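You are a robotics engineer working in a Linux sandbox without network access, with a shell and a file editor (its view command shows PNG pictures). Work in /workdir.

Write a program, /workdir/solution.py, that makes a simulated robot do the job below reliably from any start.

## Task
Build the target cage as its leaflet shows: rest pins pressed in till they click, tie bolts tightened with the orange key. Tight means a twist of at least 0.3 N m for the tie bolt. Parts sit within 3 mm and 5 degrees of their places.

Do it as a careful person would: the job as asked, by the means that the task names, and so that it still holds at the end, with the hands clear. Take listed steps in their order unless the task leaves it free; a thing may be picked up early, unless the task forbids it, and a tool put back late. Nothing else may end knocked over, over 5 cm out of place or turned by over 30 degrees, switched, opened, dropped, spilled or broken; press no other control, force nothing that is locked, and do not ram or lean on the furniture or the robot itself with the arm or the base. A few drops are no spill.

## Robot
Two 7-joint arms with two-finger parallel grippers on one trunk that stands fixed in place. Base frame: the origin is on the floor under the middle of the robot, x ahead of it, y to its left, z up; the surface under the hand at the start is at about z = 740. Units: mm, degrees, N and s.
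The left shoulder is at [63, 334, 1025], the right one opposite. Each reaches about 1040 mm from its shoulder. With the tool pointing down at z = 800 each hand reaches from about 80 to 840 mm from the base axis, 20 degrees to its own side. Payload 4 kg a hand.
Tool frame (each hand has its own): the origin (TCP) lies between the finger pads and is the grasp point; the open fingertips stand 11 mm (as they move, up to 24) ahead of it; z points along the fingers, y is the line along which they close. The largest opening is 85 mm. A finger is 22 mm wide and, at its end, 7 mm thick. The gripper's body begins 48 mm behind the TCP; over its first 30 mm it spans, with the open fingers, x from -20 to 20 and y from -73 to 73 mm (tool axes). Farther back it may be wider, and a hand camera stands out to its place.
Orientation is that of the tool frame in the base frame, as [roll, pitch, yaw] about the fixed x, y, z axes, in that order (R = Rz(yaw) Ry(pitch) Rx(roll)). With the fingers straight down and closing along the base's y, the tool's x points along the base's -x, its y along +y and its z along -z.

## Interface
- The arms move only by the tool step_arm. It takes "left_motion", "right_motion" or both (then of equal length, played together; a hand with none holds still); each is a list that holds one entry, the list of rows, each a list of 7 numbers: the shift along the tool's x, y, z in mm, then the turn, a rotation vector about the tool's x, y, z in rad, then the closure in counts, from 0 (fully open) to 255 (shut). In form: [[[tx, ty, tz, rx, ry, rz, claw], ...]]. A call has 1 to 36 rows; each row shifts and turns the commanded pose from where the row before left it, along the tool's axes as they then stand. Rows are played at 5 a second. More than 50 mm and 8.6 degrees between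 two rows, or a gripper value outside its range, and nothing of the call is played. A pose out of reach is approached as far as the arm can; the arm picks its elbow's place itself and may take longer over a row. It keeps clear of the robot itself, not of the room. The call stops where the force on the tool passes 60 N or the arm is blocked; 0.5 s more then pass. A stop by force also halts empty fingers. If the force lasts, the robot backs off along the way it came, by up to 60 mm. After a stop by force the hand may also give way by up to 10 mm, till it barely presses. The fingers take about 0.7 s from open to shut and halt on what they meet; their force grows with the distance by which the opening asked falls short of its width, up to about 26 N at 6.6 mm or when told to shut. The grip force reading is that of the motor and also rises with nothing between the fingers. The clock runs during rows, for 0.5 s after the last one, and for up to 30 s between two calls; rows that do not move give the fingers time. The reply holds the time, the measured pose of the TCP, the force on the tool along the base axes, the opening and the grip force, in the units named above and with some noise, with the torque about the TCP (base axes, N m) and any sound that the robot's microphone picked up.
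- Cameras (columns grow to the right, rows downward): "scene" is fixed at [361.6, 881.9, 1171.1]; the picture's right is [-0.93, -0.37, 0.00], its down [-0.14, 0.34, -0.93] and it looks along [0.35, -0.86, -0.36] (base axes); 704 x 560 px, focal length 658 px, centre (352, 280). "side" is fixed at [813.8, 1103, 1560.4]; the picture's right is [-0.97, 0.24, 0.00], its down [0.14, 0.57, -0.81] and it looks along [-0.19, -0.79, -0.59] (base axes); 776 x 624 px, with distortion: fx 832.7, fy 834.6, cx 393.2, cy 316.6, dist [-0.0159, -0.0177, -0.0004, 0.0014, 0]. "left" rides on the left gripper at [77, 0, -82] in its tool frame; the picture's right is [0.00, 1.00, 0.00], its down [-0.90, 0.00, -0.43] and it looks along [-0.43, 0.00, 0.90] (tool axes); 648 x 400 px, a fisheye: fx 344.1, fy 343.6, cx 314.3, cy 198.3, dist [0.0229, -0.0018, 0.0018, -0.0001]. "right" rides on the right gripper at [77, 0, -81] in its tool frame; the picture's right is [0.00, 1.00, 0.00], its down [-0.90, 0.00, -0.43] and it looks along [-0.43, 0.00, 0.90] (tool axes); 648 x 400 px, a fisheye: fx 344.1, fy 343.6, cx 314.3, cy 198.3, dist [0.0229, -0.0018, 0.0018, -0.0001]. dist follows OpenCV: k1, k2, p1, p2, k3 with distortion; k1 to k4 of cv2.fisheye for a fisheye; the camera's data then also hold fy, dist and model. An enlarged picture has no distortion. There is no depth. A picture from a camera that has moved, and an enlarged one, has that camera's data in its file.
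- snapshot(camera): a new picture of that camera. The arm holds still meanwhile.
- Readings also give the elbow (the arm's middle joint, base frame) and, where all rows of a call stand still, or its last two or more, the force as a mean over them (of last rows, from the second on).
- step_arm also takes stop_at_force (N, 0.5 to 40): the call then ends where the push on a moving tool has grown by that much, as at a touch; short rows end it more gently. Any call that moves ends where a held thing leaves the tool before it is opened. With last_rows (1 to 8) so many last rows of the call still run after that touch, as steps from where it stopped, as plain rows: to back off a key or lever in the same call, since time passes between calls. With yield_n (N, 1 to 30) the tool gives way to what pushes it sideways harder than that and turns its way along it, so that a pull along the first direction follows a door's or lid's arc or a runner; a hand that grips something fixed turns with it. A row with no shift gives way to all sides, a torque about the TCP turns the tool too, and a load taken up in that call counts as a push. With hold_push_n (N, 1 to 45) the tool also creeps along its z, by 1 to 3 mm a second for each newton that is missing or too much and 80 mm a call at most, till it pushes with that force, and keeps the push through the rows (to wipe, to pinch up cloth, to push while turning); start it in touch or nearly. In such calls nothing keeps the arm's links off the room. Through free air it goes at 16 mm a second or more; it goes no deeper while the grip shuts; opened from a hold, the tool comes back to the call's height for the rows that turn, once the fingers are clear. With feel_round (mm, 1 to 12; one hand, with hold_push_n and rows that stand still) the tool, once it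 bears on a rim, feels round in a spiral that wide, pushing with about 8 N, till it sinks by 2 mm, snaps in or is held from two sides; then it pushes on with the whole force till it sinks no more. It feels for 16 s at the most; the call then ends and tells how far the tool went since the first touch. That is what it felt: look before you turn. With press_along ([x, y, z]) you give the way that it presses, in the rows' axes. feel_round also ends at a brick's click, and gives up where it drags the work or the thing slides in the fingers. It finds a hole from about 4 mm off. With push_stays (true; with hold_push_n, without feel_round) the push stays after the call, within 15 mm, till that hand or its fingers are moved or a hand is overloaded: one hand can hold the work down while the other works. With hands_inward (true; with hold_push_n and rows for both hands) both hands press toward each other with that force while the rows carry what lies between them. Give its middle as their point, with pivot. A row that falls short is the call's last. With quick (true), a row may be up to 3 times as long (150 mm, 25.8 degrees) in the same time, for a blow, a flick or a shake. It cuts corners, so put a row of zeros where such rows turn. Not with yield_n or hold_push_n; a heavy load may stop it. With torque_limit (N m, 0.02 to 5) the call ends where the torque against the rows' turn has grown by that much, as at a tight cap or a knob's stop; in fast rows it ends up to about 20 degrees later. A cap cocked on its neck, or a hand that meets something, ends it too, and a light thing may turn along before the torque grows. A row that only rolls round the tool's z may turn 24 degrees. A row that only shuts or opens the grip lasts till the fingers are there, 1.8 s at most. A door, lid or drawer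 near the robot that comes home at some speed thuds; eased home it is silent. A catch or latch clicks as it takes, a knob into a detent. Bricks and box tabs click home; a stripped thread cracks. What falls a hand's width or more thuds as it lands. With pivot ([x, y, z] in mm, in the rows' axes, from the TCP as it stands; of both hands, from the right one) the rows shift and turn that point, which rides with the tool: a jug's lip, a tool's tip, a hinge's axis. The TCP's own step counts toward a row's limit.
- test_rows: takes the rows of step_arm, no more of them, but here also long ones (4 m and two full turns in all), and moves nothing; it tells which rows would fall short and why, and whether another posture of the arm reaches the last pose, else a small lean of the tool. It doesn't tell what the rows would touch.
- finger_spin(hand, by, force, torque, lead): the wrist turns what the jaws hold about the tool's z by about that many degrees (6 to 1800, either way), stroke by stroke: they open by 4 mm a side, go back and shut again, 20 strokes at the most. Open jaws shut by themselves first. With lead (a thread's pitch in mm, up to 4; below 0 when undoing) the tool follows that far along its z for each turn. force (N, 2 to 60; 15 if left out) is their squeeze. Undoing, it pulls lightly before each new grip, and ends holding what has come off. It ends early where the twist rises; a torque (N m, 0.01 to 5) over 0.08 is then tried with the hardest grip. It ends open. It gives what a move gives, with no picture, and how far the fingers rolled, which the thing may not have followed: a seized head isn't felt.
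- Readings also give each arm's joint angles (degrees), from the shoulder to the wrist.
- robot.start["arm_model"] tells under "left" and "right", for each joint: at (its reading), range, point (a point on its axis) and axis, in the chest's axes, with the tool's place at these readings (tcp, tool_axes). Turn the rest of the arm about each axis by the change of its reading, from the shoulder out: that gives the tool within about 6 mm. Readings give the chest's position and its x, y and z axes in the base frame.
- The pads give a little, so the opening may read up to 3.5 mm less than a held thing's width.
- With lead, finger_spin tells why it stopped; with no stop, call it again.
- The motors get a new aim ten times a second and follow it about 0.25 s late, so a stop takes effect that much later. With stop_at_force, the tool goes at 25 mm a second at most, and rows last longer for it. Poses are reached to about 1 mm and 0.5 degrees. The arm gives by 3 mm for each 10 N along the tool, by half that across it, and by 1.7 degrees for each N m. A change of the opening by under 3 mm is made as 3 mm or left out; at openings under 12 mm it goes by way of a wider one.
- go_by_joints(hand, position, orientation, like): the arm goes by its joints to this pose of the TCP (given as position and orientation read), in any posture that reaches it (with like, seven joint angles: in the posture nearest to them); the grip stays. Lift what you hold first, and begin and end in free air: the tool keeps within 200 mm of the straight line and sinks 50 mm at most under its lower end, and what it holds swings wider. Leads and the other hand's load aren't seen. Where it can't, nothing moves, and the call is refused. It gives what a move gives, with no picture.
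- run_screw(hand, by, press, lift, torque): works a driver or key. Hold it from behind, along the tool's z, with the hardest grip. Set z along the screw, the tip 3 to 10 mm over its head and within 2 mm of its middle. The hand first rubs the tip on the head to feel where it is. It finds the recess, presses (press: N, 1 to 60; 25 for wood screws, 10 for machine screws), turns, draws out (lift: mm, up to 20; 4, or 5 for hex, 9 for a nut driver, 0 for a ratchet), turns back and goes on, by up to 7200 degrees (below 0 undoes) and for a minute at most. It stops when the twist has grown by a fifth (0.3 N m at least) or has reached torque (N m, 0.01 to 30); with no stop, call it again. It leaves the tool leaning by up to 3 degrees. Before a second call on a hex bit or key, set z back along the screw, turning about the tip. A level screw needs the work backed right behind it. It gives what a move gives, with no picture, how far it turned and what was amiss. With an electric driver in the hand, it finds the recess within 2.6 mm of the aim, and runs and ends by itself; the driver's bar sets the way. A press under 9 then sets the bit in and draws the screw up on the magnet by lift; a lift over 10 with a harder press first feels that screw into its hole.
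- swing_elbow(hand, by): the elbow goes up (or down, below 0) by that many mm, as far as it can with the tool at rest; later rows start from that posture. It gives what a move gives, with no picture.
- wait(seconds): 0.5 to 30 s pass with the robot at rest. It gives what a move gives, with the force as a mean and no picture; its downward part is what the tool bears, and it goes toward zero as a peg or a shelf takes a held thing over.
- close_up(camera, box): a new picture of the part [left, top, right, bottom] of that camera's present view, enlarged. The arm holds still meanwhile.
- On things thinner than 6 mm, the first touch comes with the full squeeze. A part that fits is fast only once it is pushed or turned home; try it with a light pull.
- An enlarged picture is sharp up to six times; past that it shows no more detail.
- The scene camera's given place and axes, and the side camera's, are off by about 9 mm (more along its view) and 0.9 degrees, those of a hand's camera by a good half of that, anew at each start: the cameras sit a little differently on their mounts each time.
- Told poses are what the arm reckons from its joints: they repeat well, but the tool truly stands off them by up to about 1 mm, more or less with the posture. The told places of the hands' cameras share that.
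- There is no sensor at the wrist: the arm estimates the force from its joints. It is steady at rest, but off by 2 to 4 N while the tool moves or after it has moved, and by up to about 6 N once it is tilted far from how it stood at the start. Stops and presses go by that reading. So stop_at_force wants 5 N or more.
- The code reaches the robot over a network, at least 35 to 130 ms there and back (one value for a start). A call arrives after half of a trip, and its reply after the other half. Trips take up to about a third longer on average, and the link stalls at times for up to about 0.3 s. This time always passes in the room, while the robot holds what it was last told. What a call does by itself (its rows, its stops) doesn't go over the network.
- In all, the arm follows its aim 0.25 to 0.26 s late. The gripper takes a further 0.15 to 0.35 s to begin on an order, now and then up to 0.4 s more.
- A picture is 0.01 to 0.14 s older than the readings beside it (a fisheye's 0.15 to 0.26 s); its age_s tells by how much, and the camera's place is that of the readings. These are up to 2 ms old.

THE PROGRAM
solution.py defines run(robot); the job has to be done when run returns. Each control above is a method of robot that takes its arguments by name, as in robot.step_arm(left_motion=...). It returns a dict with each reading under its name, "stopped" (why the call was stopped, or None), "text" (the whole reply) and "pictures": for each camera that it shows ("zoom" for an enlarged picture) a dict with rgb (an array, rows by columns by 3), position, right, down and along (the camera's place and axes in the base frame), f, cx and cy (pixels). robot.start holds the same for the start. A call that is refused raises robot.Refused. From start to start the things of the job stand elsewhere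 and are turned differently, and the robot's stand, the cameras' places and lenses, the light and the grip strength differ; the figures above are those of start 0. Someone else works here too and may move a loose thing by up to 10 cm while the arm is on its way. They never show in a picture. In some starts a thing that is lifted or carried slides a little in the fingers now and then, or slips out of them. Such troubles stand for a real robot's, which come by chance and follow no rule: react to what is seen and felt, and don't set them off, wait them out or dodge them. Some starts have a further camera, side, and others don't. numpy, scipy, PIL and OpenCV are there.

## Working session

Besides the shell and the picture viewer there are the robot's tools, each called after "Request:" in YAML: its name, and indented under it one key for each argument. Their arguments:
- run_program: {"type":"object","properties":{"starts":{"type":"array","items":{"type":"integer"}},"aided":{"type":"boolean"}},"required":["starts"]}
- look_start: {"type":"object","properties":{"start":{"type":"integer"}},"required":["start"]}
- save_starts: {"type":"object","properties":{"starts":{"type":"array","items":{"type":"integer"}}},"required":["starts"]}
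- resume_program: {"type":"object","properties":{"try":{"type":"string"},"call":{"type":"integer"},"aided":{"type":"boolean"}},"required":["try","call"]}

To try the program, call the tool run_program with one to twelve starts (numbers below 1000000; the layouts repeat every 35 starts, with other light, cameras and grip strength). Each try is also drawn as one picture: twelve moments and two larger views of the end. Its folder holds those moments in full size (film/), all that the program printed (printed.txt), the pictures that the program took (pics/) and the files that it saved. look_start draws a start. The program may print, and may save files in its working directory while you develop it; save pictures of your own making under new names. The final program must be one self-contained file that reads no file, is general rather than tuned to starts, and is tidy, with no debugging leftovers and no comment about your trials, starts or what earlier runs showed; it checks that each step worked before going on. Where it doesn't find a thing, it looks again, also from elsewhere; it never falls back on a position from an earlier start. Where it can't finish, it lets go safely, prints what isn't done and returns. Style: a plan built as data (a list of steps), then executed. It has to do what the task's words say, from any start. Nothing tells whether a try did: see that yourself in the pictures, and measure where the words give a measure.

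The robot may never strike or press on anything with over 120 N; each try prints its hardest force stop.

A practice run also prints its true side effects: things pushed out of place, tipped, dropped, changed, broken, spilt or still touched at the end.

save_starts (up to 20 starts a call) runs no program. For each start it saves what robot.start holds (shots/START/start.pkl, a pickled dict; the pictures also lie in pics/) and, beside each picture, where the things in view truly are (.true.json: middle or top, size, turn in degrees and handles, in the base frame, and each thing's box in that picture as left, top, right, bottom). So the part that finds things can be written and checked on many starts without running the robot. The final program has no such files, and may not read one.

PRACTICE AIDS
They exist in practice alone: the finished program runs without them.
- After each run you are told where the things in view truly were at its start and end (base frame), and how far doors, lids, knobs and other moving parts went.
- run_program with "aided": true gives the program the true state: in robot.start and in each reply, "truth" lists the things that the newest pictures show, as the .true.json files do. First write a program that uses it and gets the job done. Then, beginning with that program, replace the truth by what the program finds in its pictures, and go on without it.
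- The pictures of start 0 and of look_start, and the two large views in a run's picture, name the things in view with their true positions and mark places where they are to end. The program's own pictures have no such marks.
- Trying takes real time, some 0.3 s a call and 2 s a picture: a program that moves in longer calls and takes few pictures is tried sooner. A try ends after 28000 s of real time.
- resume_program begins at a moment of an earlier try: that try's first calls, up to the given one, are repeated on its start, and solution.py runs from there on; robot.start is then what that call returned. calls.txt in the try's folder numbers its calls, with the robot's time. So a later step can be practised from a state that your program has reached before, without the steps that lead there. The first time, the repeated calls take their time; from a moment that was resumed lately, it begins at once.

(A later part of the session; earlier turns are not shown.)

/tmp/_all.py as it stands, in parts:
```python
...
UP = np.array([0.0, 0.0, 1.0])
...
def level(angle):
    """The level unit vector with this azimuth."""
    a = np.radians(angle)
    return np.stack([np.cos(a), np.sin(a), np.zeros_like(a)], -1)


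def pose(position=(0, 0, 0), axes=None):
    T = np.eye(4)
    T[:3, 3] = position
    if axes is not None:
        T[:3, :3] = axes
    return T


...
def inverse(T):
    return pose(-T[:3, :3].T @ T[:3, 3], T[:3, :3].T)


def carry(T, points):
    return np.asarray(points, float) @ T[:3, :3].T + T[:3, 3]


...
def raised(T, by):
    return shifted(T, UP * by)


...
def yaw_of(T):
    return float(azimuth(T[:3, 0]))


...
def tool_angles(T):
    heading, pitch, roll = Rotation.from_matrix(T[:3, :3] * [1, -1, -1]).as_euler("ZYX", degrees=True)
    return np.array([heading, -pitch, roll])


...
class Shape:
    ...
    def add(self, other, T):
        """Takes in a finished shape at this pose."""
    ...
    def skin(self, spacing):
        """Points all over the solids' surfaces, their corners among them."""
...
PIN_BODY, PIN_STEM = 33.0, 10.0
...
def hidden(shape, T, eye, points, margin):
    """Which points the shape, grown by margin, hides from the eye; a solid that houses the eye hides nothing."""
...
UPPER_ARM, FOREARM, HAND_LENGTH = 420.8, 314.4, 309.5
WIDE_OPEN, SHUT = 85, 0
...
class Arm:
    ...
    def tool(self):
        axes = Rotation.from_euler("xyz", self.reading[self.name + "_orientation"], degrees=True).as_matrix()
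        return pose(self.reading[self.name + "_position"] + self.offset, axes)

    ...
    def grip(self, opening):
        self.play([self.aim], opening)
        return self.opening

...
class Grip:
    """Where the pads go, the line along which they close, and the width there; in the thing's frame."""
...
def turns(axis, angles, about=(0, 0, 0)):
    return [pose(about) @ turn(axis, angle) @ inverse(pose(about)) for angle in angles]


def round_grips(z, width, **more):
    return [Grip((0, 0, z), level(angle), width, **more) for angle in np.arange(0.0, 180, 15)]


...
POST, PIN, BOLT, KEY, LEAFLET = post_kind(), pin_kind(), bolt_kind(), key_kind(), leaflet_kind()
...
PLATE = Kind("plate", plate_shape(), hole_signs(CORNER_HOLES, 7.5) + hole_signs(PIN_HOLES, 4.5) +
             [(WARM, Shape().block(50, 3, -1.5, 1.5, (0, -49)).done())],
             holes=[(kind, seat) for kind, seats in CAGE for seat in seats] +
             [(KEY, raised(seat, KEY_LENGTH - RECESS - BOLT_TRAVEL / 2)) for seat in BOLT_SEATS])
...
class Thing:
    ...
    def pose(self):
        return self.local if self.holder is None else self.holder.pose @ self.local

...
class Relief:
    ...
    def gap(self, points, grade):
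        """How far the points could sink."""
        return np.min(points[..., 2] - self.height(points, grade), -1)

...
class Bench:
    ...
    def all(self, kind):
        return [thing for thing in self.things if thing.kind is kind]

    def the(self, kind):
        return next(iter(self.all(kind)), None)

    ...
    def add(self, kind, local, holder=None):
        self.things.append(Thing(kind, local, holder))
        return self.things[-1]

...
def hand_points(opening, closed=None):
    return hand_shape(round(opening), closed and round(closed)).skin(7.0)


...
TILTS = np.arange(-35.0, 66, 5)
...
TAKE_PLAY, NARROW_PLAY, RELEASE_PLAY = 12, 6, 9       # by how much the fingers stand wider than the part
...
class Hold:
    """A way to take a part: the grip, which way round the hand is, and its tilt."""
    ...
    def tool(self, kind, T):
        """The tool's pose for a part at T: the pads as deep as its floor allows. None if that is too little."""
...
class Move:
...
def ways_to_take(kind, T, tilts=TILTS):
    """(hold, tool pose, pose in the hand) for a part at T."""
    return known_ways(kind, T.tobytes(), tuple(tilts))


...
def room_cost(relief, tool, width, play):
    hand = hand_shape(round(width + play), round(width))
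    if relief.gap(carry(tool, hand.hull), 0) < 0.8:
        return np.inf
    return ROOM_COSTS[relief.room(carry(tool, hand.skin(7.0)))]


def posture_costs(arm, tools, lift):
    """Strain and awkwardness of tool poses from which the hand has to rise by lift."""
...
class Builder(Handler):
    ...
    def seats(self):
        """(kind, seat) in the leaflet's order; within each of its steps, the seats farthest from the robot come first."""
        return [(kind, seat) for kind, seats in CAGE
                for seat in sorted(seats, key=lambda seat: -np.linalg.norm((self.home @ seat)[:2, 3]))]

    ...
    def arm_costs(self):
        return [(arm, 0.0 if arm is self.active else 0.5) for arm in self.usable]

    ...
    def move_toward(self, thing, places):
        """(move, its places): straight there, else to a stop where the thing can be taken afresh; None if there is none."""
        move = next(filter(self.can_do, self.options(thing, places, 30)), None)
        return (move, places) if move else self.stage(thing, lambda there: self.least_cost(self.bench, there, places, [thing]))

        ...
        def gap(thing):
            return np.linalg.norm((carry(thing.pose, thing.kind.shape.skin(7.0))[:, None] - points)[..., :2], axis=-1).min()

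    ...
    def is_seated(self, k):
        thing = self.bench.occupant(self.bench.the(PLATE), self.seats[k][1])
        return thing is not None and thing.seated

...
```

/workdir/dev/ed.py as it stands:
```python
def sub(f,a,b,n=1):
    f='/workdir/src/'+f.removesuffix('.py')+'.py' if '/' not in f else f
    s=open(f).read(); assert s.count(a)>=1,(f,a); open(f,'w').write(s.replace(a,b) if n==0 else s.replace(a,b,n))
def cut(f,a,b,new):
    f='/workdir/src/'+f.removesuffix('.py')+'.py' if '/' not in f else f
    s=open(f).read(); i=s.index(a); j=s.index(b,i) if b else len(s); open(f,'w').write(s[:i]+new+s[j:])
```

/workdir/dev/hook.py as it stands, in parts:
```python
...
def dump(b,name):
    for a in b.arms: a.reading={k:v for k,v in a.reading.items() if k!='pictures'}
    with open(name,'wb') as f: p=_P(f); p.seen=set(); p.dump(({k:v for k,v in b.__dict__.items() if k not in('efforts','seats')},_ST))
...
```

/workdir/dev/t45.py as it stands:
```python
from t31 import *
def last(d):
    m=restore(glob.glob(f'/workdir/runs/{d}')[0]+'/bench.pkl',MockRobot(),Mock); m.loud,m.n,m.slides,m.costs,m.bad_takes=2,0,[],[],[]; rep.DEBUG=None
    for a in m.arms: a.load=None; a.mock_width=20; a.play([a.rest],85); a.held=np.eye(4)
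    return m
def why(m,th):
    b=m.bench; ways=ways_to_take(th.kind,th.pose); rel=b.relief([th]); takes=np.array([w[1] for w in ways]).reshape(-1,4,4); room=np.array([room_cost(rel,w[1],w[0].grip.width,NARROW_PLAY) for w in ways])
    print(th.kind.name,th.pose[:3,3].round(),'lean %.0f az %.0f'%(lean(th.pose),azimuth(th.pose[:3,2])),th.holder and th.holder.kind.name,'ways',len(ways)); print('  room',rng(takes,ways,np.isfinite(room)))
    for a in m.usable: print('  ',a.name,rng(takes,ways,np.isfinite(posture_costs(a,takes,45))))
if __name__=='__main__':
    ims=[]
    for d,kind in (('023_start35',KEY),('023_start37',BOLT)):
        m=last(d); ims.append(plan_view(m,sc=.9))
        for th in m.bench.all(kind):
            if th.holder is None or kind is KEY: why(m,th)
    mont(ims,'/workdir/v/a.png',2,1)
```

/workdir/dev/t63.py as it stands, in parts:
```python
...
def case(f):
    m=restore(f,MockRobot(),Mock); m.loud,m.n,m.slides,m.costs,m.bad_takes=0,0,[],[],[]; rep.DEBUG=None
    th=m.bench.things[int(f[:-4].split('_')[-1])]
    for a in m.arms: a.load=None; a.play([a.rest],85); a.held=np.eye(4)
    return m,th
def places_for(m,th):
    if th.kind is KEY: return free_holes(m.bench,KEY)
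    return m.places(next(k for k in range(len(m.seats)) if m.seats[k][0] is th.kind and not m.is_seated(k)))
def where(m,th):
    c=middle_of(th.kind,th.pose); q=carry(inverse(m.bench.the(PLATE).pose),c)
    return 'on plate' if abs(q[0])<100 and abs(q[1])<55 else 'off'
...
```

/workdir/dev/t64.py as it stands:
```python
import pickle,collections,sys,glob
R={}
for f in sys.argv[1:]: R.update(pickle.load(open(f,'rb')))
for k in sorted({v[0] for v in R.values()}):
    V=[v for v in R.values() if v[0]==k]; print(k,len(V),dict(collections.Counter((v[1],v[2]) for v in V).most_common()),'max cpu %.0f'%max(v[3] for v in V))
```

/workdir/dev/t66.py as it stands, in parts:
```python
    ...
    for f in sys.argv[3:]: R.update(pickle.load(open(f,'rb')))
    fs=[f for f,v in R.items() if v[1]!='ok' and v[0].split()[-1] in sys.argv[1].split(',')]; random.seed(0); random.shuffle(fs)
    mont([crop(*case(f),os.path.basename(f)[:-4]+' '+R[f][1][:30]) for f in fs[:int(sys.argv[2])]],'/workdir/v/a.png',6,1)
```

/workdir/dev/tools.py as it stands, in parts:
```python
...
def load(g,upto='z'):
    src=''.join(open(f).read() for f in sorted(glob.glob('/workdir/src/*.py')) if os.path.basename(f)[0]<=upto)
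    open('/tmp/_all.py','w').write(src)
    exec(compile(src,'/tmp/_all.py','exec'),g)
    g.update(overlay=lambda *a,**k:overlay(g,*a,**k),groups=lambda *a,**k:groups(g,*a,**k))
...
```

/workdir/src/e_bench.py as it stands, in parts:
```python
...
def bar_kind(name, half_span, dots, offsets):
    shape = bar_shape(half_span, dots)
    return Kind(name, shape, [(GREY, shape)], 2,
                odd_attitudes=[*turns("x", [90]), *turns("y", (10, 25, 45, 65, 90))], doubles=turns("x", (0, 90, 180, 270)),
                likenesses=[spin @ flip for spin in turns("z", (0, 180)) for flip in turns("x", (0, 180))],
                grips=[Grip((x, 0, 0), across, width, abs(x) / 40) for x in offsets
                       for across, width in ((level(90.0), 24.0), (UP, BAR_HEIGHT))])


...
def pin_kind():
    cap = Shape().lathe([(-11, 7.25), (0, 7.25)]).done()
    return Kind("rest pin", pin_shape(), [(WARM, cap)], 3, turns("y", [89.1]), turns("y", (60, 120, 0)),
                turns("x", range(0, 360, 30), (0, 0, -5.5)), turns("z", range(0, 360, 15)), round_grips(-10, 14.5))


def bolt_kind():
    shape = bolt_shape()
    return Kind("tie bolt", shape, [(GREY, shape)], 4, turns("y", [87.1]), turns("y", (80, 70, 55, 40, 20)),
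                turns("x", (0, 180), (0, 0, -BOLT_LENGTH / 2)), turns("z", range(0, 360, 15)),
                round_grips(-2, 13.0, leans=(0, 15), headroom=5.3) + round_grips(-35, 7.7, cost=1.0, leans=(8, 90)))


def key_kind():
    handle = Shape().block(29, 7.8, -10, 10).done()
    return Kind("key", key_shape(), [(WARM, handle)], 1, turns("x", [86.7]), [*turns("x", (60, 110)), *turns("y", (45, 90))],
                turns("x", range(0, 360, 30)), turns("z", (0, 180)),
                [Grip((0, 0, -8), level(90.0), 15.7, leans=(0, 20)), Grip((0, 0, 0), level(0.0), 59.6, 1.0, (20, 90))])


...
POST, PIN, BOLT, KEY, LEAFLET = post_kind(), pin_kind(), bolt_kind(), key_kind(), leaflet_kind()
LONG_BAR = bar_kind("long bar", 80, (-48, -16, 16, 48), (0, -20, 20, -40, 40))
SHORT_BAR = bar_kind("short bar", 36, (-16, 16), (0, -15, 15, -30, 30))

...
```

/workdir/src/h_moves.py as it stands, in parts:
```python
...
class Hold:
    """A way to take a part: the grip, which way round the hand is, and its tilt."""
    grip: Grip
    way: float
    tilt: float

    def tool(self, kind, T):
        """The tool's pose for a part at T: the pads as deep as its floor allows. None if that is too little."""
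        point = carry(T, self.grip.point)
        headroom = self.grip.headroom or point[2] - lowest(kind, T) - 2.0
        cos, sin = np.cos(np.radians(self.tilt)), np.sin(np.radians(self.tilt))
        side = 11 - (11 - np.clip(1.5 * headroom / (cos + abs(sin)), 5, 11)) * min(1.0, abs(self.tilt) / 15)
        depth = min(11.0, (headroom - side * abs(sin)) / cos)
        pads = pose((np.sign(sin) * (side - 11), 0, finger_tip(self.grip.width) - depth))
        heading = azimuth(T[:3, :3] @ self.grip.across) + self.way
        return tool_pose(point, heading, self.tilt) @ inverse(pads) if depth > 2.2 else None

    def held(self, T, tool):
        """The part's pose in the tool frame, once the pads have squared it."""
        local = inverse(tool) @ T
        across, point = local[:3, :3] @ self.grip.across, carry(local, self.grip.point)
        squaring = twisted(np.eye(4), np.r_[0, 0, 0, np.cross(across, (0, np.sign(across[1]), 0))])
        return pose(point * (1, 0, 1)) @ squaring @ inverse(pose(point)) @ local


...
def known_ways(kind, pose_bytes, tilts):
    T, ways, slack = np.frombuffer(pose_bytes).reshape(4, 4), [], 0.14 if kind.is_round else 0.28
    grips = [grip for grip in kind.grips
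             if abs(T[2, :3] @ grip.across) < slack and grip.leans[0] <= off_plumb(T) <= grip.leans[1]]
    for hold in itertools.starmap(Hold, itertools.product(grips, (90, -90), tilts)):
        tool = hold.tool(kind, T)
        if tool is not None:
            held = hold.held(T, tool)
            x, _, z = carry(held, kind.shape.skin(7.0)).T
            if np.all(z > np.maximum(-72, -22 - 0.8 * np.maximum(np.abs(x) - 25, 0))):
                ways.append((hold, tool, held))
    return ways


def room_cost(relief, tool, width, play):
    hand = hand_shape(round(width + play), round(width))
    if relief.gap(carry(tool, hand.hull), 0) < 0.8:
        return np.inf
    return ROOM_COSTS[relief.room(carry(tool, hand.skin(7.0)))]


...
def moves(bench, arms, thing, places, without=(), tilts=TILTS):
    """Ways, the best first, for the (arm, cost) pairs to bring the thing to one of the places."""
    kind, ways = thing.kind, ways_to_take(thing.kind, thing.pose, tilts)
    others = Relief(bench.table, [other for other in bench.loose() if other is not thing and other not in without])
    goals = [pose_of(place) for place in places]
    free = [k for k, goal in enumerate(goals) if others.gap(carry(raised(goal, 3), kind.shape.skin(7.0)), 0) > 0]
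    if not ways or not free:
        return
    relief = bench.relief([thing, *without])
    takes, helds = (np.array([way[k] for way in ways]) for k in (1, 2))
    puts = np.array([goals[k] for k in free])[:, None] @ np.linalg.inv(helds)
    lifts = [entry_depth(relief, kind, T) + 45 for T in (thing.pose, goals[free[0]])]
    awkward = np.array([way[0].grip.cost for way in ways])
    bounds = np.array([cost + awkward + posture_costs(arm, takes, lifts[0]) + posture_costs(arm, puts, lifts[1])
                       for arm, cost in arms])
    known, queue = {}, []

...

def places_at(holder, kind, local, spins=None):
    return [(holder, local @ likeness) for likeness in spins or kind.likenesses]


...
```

View /workdir/v/a.png

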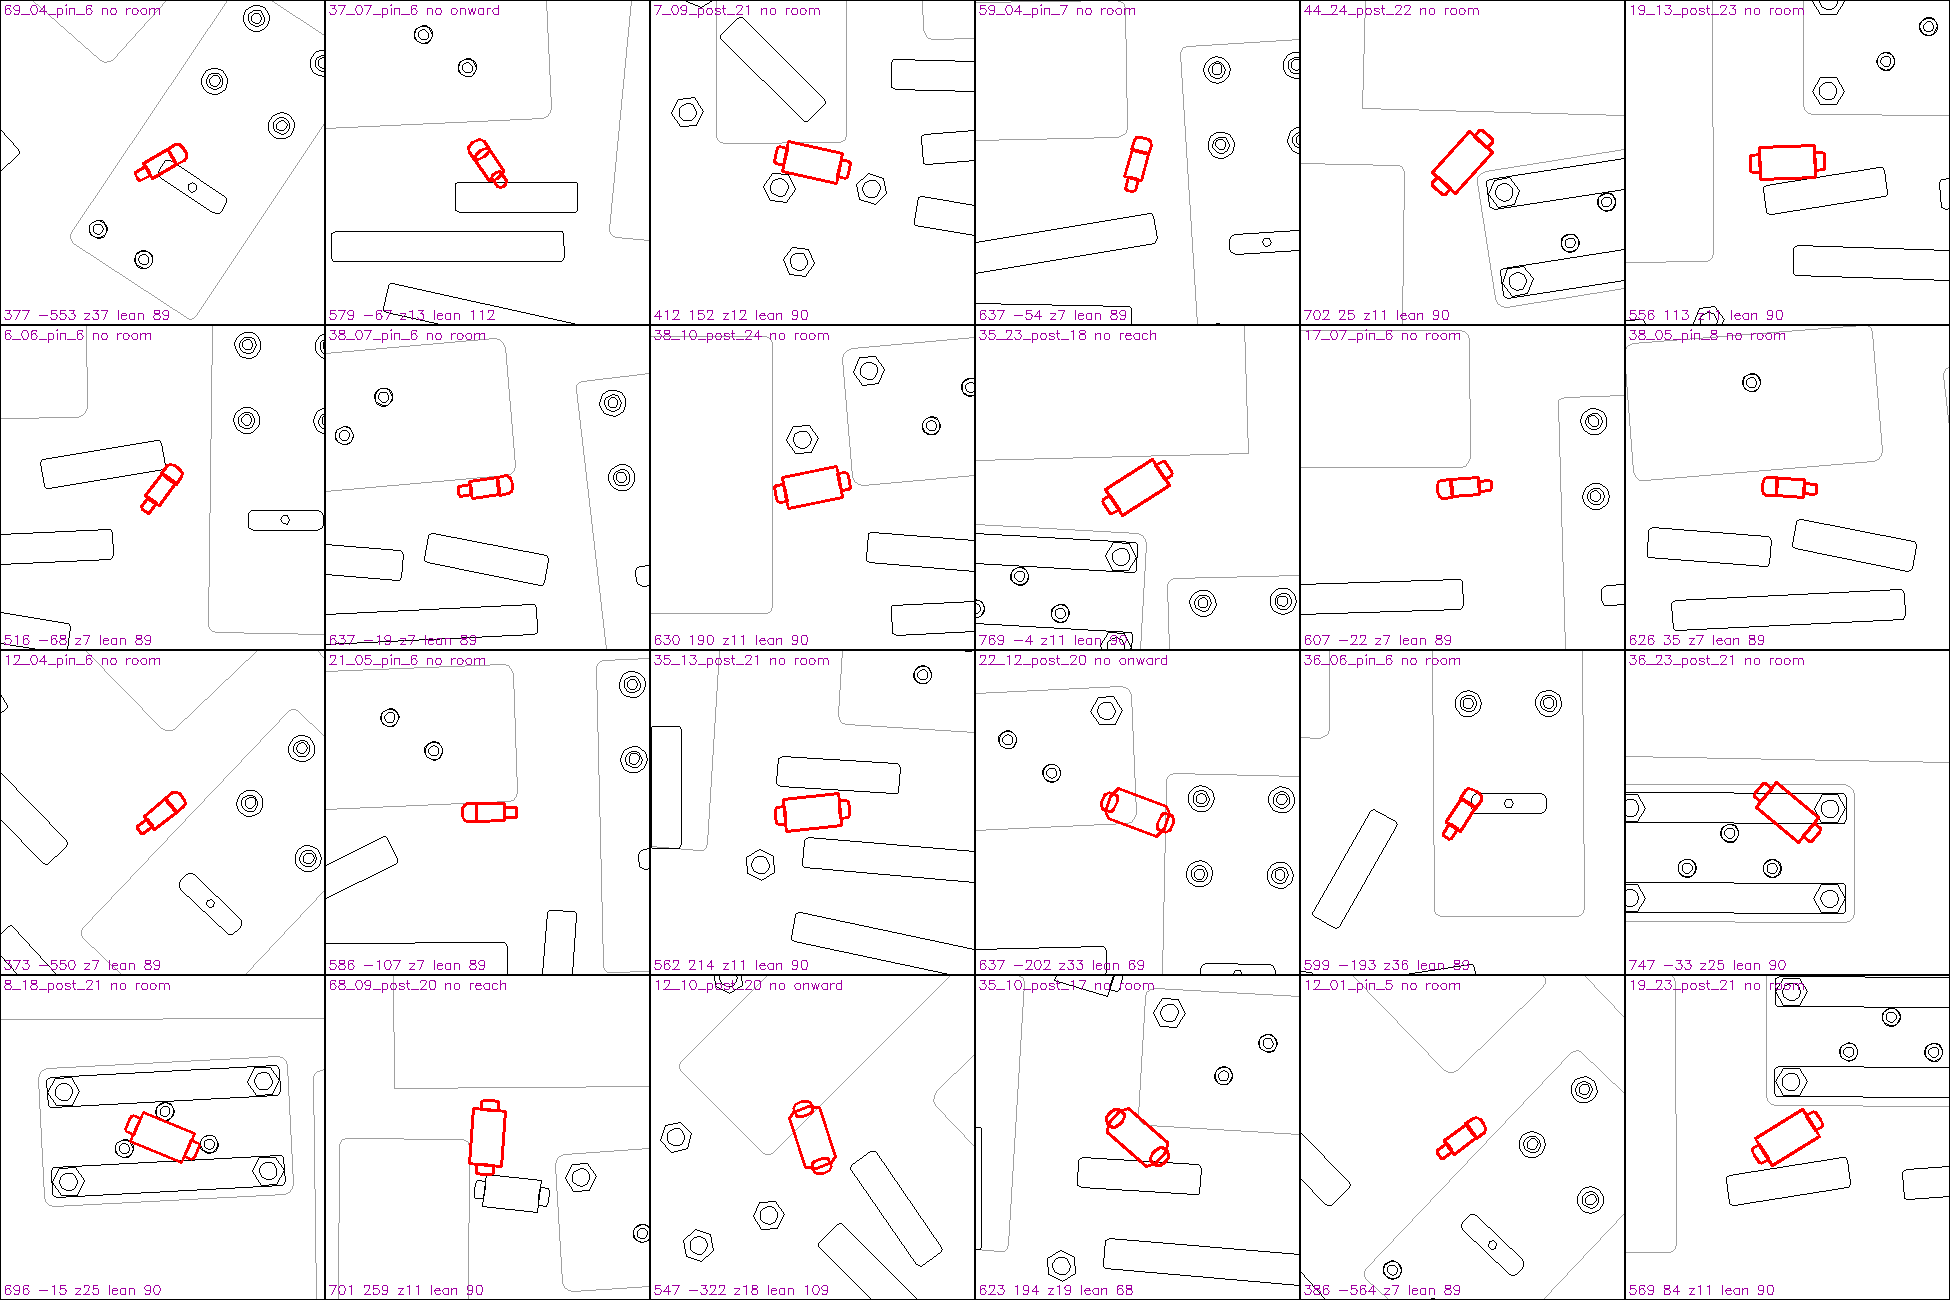

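```bash
cd /workdir/dev && cat > p.py <<'EOF'
from ed import *
sub('e_bench','''                grips=[Grip((x, 0, 0), across, width, abs(x) / 40) for x in offsets
''','''                grips=[Grip((x, 0, 0), across, width, abs(x) / 40) for x in offsets
''')
sub('e_bench','''turns("z", range(0, 360, 15)), round_grips(-10, 14.5))''','''turns("z", range(0, 360, 15)),
                round_grips(-10, 14.5) + round_grips(-24, 13.8, cost=1.0, leans=(20, 90)) +
                [Grip((0, 0, -(PIN_BODY + PIN_STEM) / 2), UP, PIN_BODY + PIN_STEM, 1.5, (80, 90))])''')
sub('e_bench','''                round_grips(-2, 13.0, leans=(0, 15), headroom=5.3) + round_grips(-35, 7.7, cost=1.0, leans=(8, 90)))''',
'''                round_grips(-2, 13.0, leans=(0, 15), headroom=5.3) +
                [grip for z in (-35, -60, -90, -125) for grip in round_grips(z, 7.7, cost=0.6 - z / 90, leans=(8, 90))])''')
sub('e_bench','''                [Grip((0, 0, -8), level(90.0), 15.7, leans=(0, 20)), Grip((0, 0, 0), level(0.0), 59.6, 1.0, (20, 90))])''',
'''                [Grip((0, 0, -8), level(90.0), 15.7, leans=(0, 20)), Grip((0, 0, 0), level(0.0), 59.6, 1.0, (20, 90)),
                 *(Grip((x, 0, 0), across, width, 1.5, (20, 90)) for x in (-19, 19) for across, width in ((UP, 20), (level(90.0), 16))),
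                 *(grip for z in (-28, -50, -72) for grip in round_grips(z, 6.4, cost=2.0, leans=(20, 90)))])''')
sub('e_bench','(0, -20, 20, -40, 40))','(0, -20, 20, -40, 40, -75, 75))')
sub('e_bench','(0, -15, 15, -30, 30))','(0, -15, 15, -30, 30, -42, 42))')
sub('h_moves','''    """A way to take a part: the grip, which way round the hand is, and its tilt."""
    grip: Grip
    way: float
    tilt: float
''','''    """A way to take a part: the grip, the hand's turn from it, its tilt, and how far the pads are off its point."""
    grip: Grip
    way: float
    tilt: float
    shift: float = 0.0
''')
sub('h_moves','''pads = pose((np.sign(sin) * (side - 11), 0,''','''pads = pose((np.sign(sin) * (side - 11) + self.shift, 0,''')
cut('h_moves','''        if tool is not None:
            held = hold.held(T, tool)''','def room_cost','''        if tool is not None and fits_in_hand(kind, held := hold.held(T, tool)):
            ways.append((hold, tool, held))
    return ways


def fits_in_hand(kind, held):
    x, _, z = carry(held, kind.shape.skin(7.0)).T
    return np.all(z > np.maximum(-72, -22 - 0.8 * np.maximum(np.abs(x) - 25, 0)))


def covers(bench, thing):
    """The things under which a loose part lies."""
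    points, above = carry(raised(thing.pose, 3), thing.kind.shape.skin(7.0)), thing.pose[:3, 3] + 5000 * UP
    return [other for other in bench.things if other is not thing and not thing.holder and hidden(*other.body, above, points, -1.5).any()]


''')
sub('h_moves','''    if not ways or not free:
        return
''','''    if not ways or not free or set(covers(bench, thing)) - set(without):
        return
''')
sub('h_moves','''def places_at(''','''def snatches(bench, arms, thing):
    """Moves, the best first, that get hold of a part in a tight spot somehow: askew, off its middle, or by its edges."""
    kind, T = thing.kind, thing.pose
    slopes = {grip: abs(T[2, :3] @ grip.across) for grip in kind.grips if not grip.headroom}
    least = {grip: min(slopes[other] for other in slopes if other.point == grip.point and other.width == grip.width) for grip in slopes}
    grips = [grip for grip in slopes if slopes[grip] <= min(least[grip], 0.72)]
    holds = [Hold(grip, way + skew, tilt, shift) for grip in grips for way in (90, -90) for tilt in TILTS[1::2]
             for skew in ((0, -20, 20, -40, 40) if grip.width < 30 else (0, -12, 12)) for shift in (0, -7, 7)]
    ways = [(hold, tool) for hold in holds if (tool := hold.tool(kind, T)) is not None]
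    if not ways or covers(bench, thing):
        return
    awkward = np.array([hold.grip.cost + abs(abs(hold.way) - 90) / 15 + abs(hold.shift) / 10 + 4 * slopes[hold.grip] for hold, _ in ways])
    costs = np.array([cost + awkward + posture_costs(arm, np.array([tool for _, tool in ways]), 60) for arm, cost in arms])
    whole, relief = bench.relief(), bench.relief([thing])
    for flat in np.argsort(costs, axis=None)[:np.isfinite(costs).sum()]:
        a, w = np.unravel_index(flat, costs.shape)
        (hold, tool), width = ways[w], ways[w][0].grip.width
        if room_cost(relief, tool, width, NARROW_PLAY) < np.inf and fits_in_hand(kind, inverse(tool) @ T):
            play = next((play for play in (7, 12, 18, 25, 35, 48) if width + play <= WIDE_OPEN and
                         whole.gap(carry(tool, hand_points(width + play)), 0) > 0), None)
            if play and room_cost(relief, tool, width, play) < np.inf:
                yield Move(costs[a, w], arms[a][0], thing, hold, tool, None, None, width + play)


def places_at(''')
EOF
python3 p.py; cat > t67.py <<'EOF'
from t63 import *
R={}
for f in ('/tmp/res0.pkl','/tmp/res1.pkl'): R.update(pickle.load(open(f,'rb')))
fs=sorted(f for f,v in R.items() if v[1]!='ok'); i=int(sys.argv[1]); out={}
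for f in fs[i::2]:
    m,th=case(f); t=time.process_time()
    try: r='ok' if m.move_toward(th,places_for(m,th)) else 'snatch' if next(snatches(m.bench,m.arm_costs(),th),None) else 'covered' if covers(m.bench,th) else 'no way'
    except Trouble as e: r=str(e)
    out[f]=(th.kind.name,r,where(m,th),time.process_time()-t)
pickle.dump(out,open(f'/tmp/sec{i}.pkl','wb'))
EOF
time (python3 t67.py 0 > /tmp/o1 2>&1 & python3 t67.py 1 > /tmp/o2 2>&1; wait); cat /tmp/o1 /tmp/o2 | tail; python3 t64.py /tmp/sec0.pkl /tmp/sec1.pkl
```

```text
key 91 {('ok', 'off'): 37, ('snatch', 'off'): 31, ('covered', 'on plate'): 8, ('snatch', 'on plate'): 4, ('no way', 'on plate'): 3, ('ok', 'on plate'): 3, ('covered', 'off'): 3, ('no way', 'off'): 2} max cpu 4
long bar 45 {('snatch', 'on plate'): 23, ('no way', 'off'): 15, ('snatch', 'off'): 6, ('ok', 'off'): 1} max cpu 1
post 77 {('snatch', 'off'): 49, ('no way', 'off'): 9, ('covered', 'on plate'): 9, ('snatch', 'on plate'): 7, ('no way', 'on plate'): 2, ('covered', 'off'): 1} max cpu 1
rest pin 48 {('ok', 'off'): 26, ('snatch', 'off'): 15, ('covered', 'off'): 4, ('no way', 'off'): 3} max cpu 2
short bar 30 {('snatch', 'off'): 19, ('no way', 'off'): 5, ('snatch', 'on plate'): 2, ('no way', 'on plate'): 1, ('ok', 'off'): 1, ('covered', 'on plate'): 1, ('ok', 'on plate'): 1} max cpu 1
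tie bolt 101 {('no way', 'off'): 34, ('snatch', 'off'): 26, ('covered', 'off'): 14, ('covered', 'on plate'): 13, ('ok', 'off'): 10, ('ok', 'on plate'): 2, ('no way', 'on plate'): 1, ('snatch', 'on plate'): 1} max cpu 4
real	2m23.232s
user	4m35.727s
sys	0m0.867s
```

```bash
cd /workdir/dev; sed -i "s/if v\[1\]!='ok' and/if v[1] not in('ok','snatch') and/" t66.py; python3 t66.py bolt 24 /tmp/sec[01].pkl; cp ../v/a.png ../v/b.png;  python3 t66.py post,bar,pin 30 /tmp/sec[01].pkl
```

```text
(no output)
```

View /workdir/v/b.png

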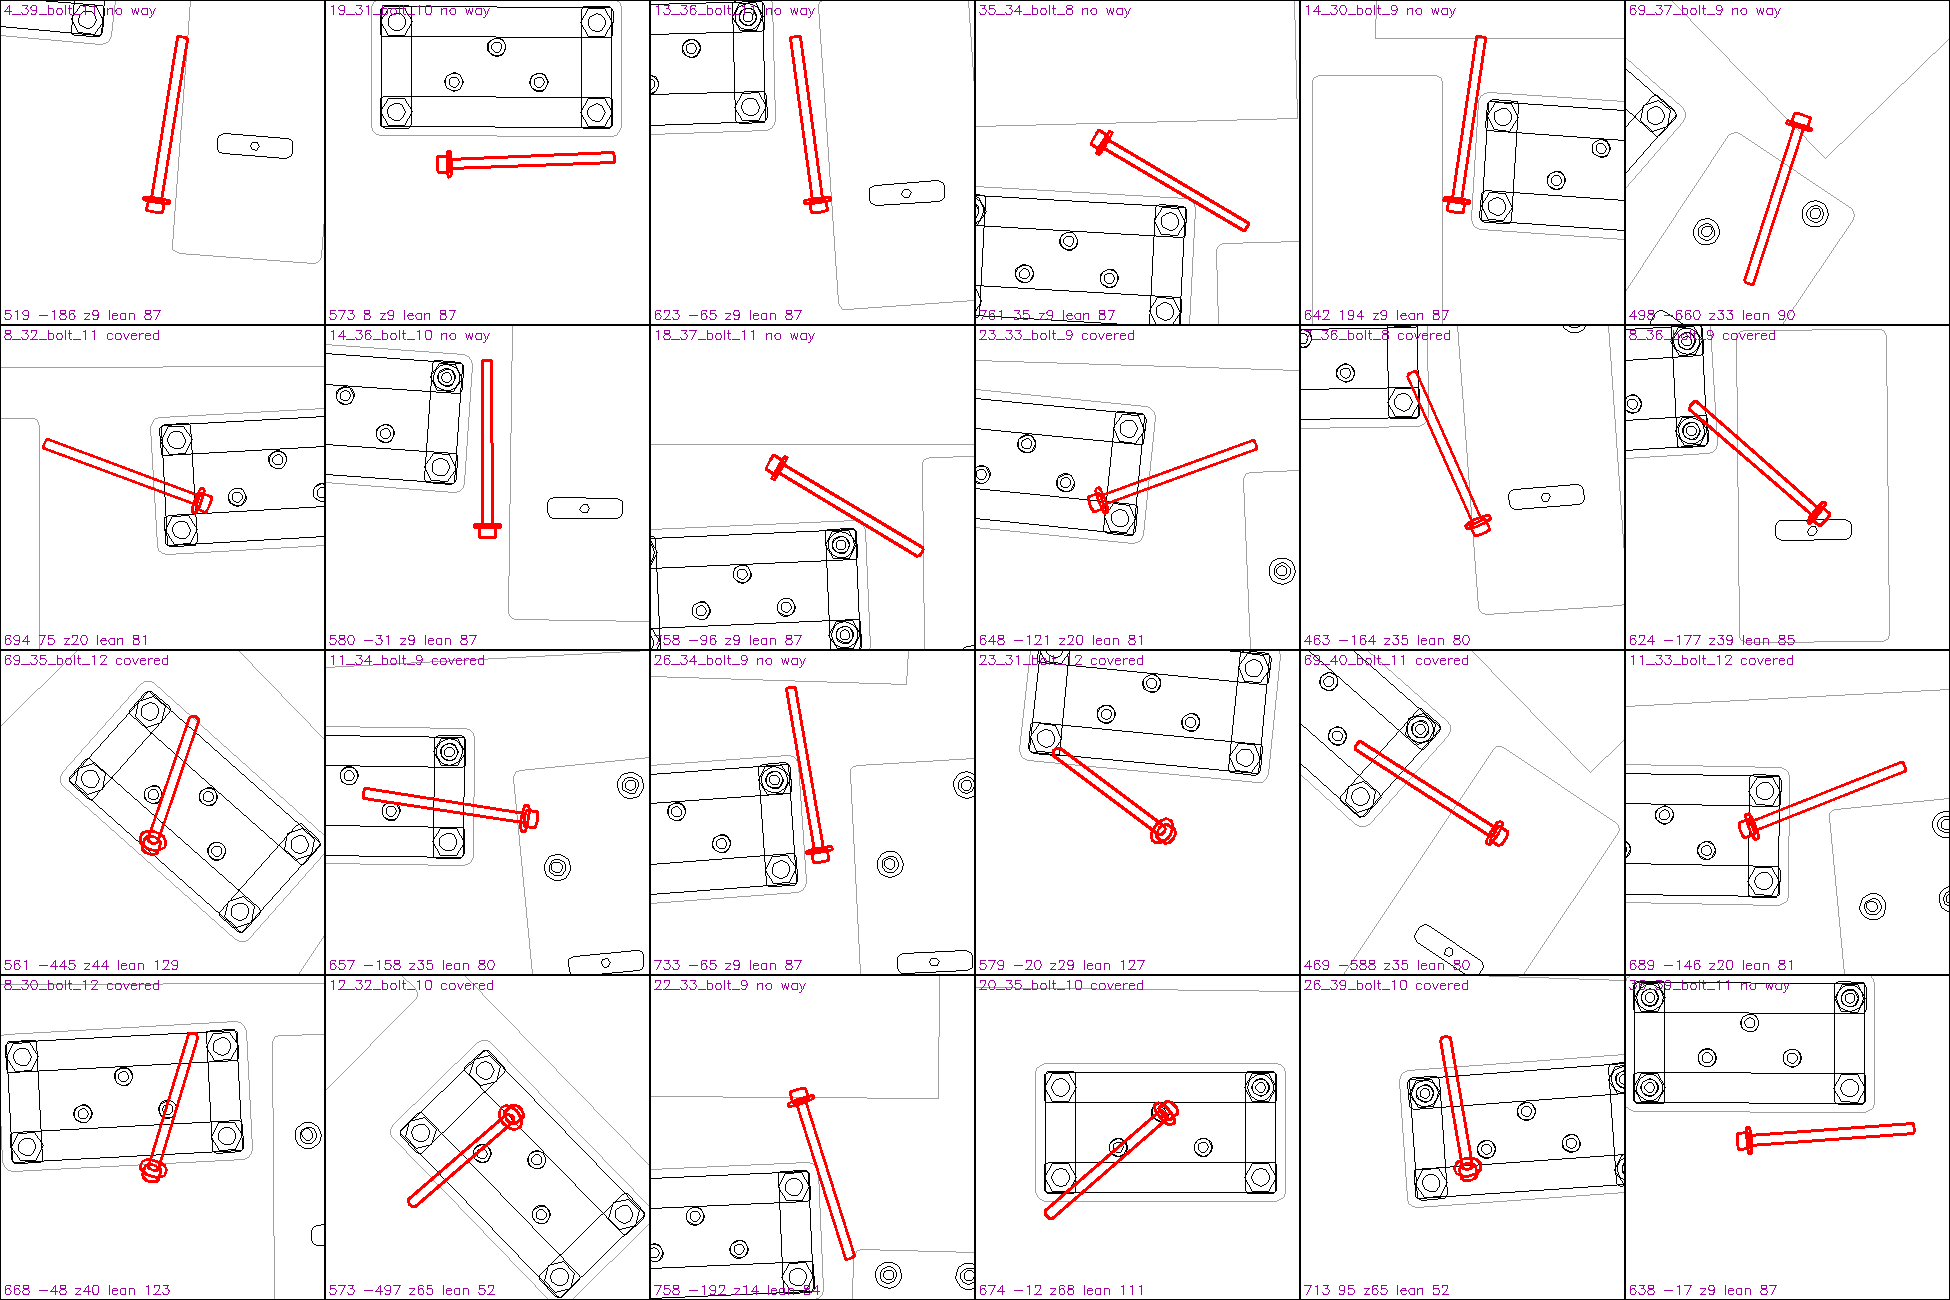

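View /workdir/v/a.png

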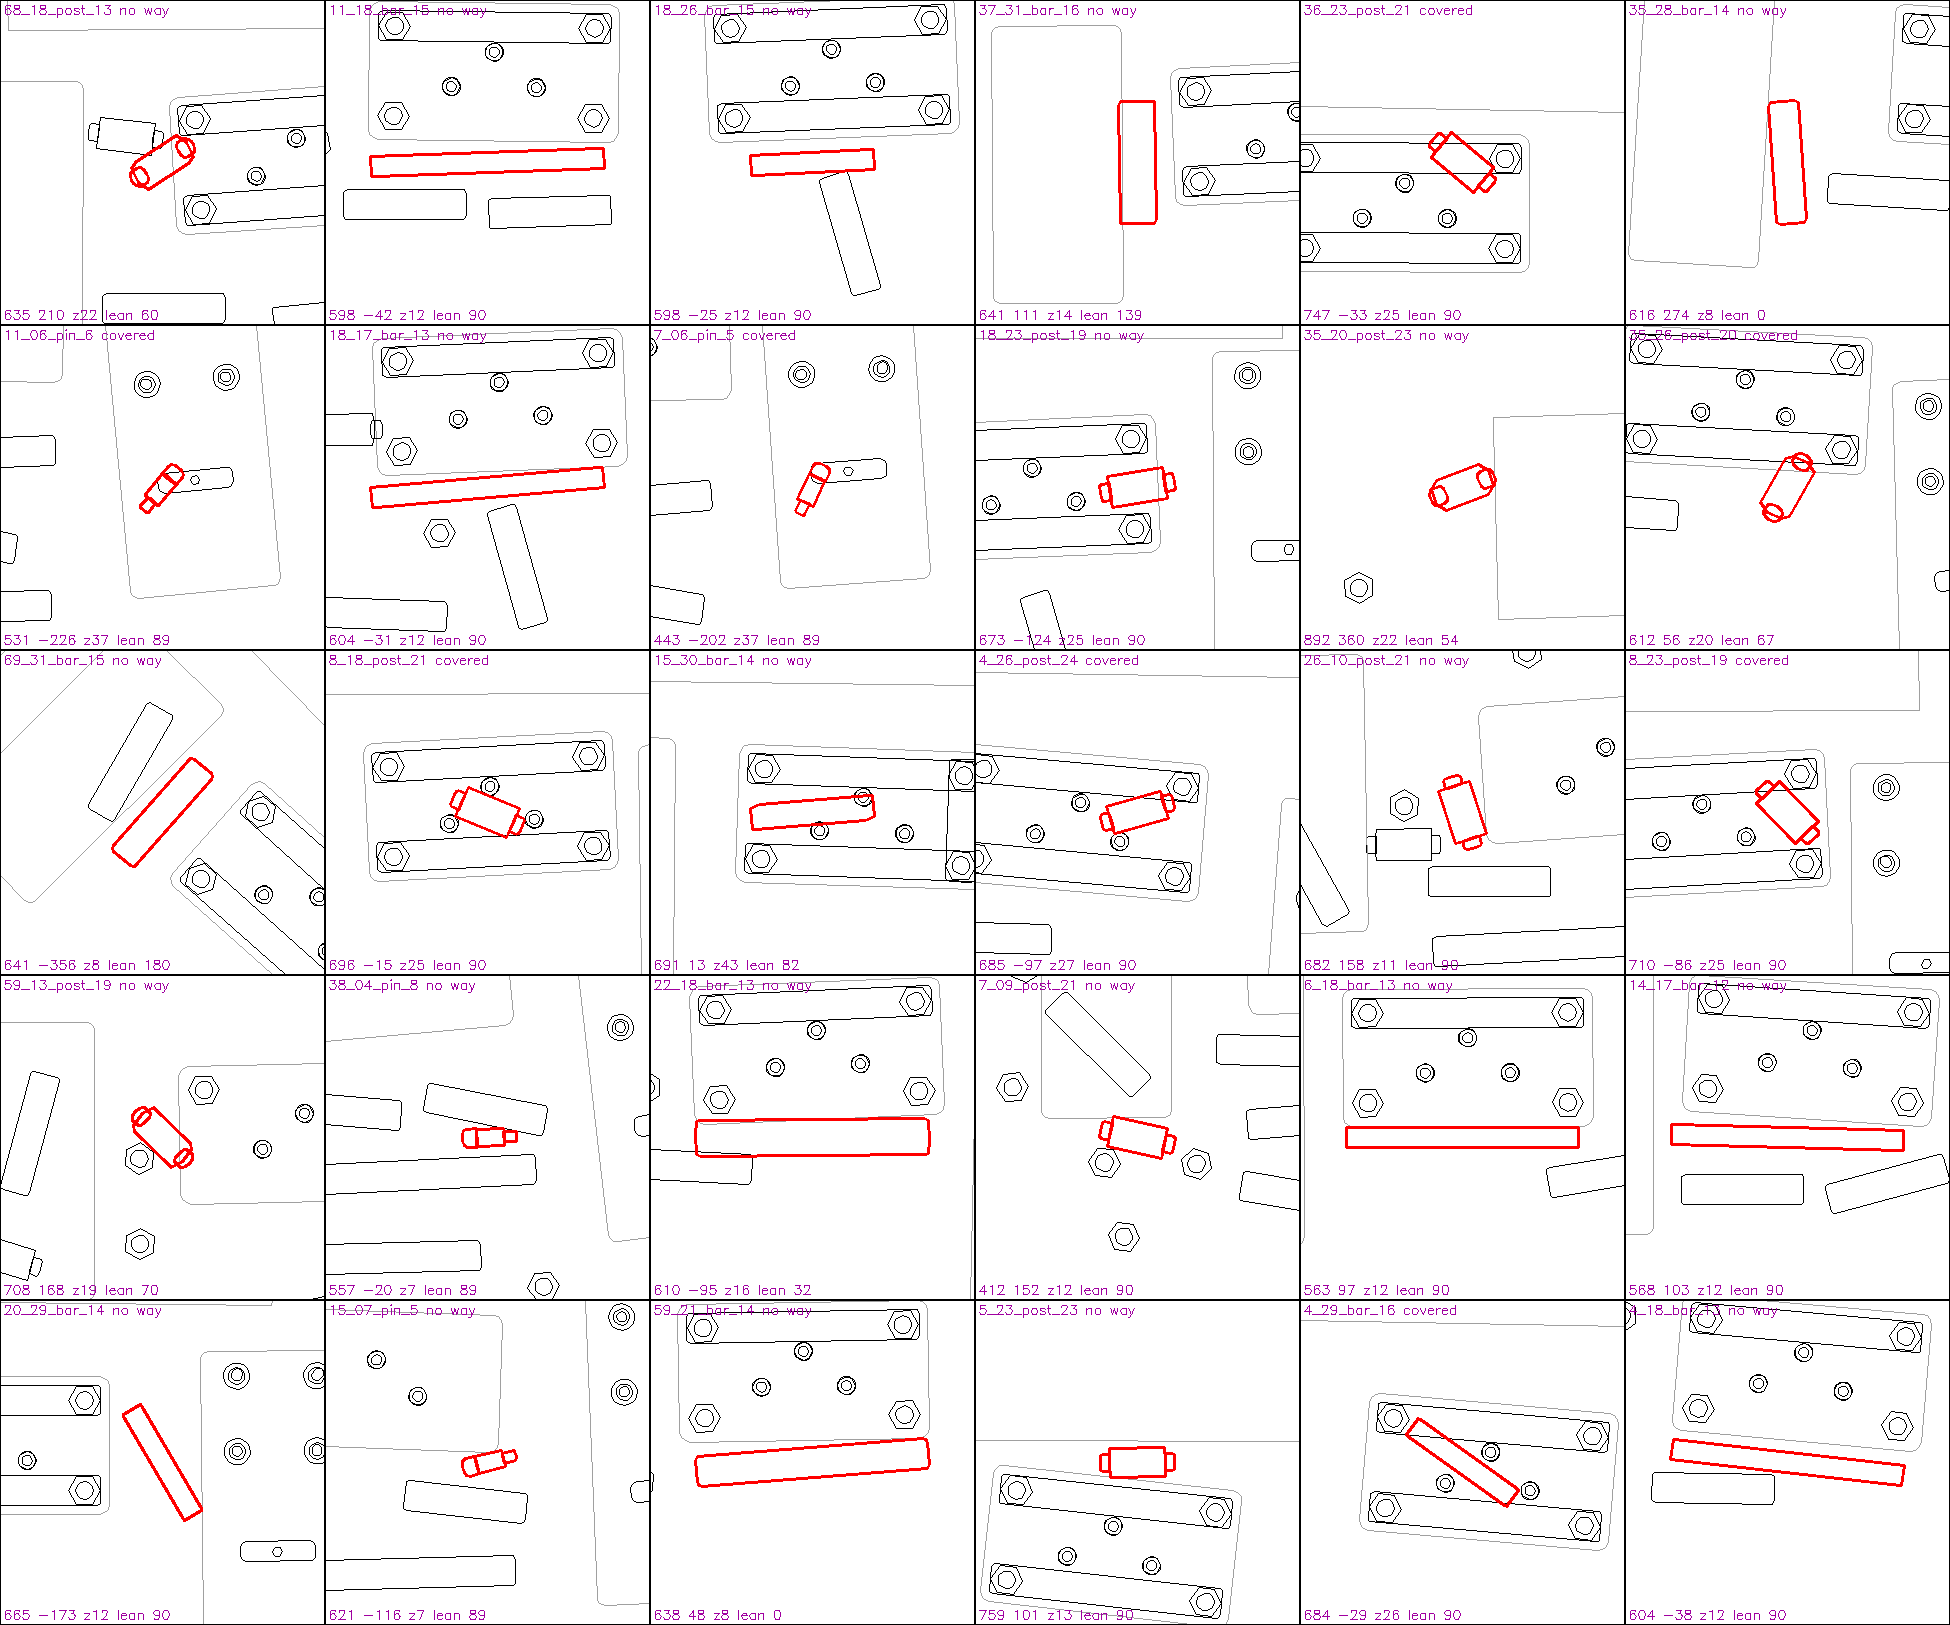

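```bash
cd /workdir/dev; cat > t68.py <<'EOF'
from t45 import *
m=last('024_start10'); b=m.bench; pl=b.the(PLATE); print(pl.pose[:3,3],yaw_of(pl.pose),b.the(LEAFLET).pose[:3,3],yaw_of(b.the(LEAFLET).pose))
k=next(k for k in range(21) if not m.is_seated(k)); kind,seat=m.seats[k]; th=b.add(kind,seat,pl); why(m,th)
for h,t,_ in ways_to_take(kind,th.pose):
    if h.grip.point[0] in(0,30,-30,42,-42) and h.tilt in(0,20,40,-20) and abs(tool_angles(t)[0])<170:
        print(h.grip.point[0],tool_angles(t).round(),'room',room_cost(b.relief([th]),t,24,RELEASE_PLAY),[round(float(np.linalg.norm(t[:3,3]+UP*52-HAND_LENGTH*t[:3,2]-a.shoulder))) for a in m.arms],[posture_costs(a,t[None],52).round(1)[0] for a in m.arms])
EOF
python3 t68.py | head -30
```

```text
[701.78 120.63 752.32] 178.87567024018708 [839.62  25.35 737.95] -87.79093748764264
short bar [782. 119. 866.] lean 0 az 0 plate ways 224
  room {-91: (-35, 40), 89: (-35, 40)}
   right {}
   left {}
0 [ 89. -20.  -0.] room 0.0 [937, 757] [np.float64(inf), np.float64(inf)]
0 [89. -0.  0.] room 0.0 [878, 782] [np.float64(inf), np.float64(inf)]
0 [89. 20.  0.] room 0.0 [821, 813] [np.float64(inf), np.float64(inf)]
0 [89. 40.  0.] room 0.0 [770, 844] [np.float64(inf), np.float64(inf)]
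0 [-91. -20.   0.] room 0.0 [821, 813] [np.float64(inf), np.float64(inf)]
0 [-91.  -0.   0.] room 0.0 [878, 782] [np.float64(inf), np.float64(inf)]
0 [-91.  20.   0.] room 0.0 [937, 757] [np.float64(inf), np.float64(inf)]
0 [-91.  40.   0.] room 0.0 [992, 738] [np.float64(inf), np.float64(inf)]
-30 [ 89. -20.  -0.] room 0.3 [956, 754] [np.float64(inf), np.float64(inf)]
-30 [89. -0.  0.] room 0.3 [894, 775] [np.float64(inf), np.float64(inf)]
-30 [89. 20.  0.] room 0.3 [835, 802] [np.float64(inf), np.float64(inf)]
-30 [89. 40.  0.] room 0.3 [781, 830] [np.float64(inf), np.float64(inf)]
-30 [-91. -20.   0.] room 0.3 [835, 802] [np.float64(inf), np.float64(inf)]
-30 [-91.  -0.   0.] room 0.3 [894, 775] [np.float64(inf), np.float64(inf)]
-30 [-91.  20.   0.] room 0.3 [956, 754] [np.float64(inf), np.float64(inf)]
-30 [-91.  40.   0.] room 0.3 [1013, 739] [np.float64(inf), np.float64(inf)]
30 [ 89. -20.  -0.] room 0.3 [919, 761] [np.float64(inf), np.float64(inf)]
30 [89. -0.  0.] room 0.3 [863, 790] [np.float64(inf), np.float64(inf)]
30 [89. 20.  0.] room 0.3 [808, 824] [np.float64(inf), np.float64(inf)]
30 [89. 40.  0.] room 0.3 [761, 859] [np.float64(inf), np.float64(inf)]
30 [-91. -20.   0.] room 0.3 [808, 824] [np.float64(inf), np.float64(inf)]
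30 [-91.  -0.   0.] room 0.3 [863, 790] [np.float64(inf), np.float64(inf)]
30 [-91.  20.   0.] room 0.3 [919, 761] [np.float64(inf), np.float64(inf)]
30 [-91.  40.   0.] room 0.3 [972, 739] [np.float64(inf), np.float64(inf)]
-42 [ 89. -20.  -0.] room 0.3 [963, 753] [np.float64(inf), np.float64(inf)]
```

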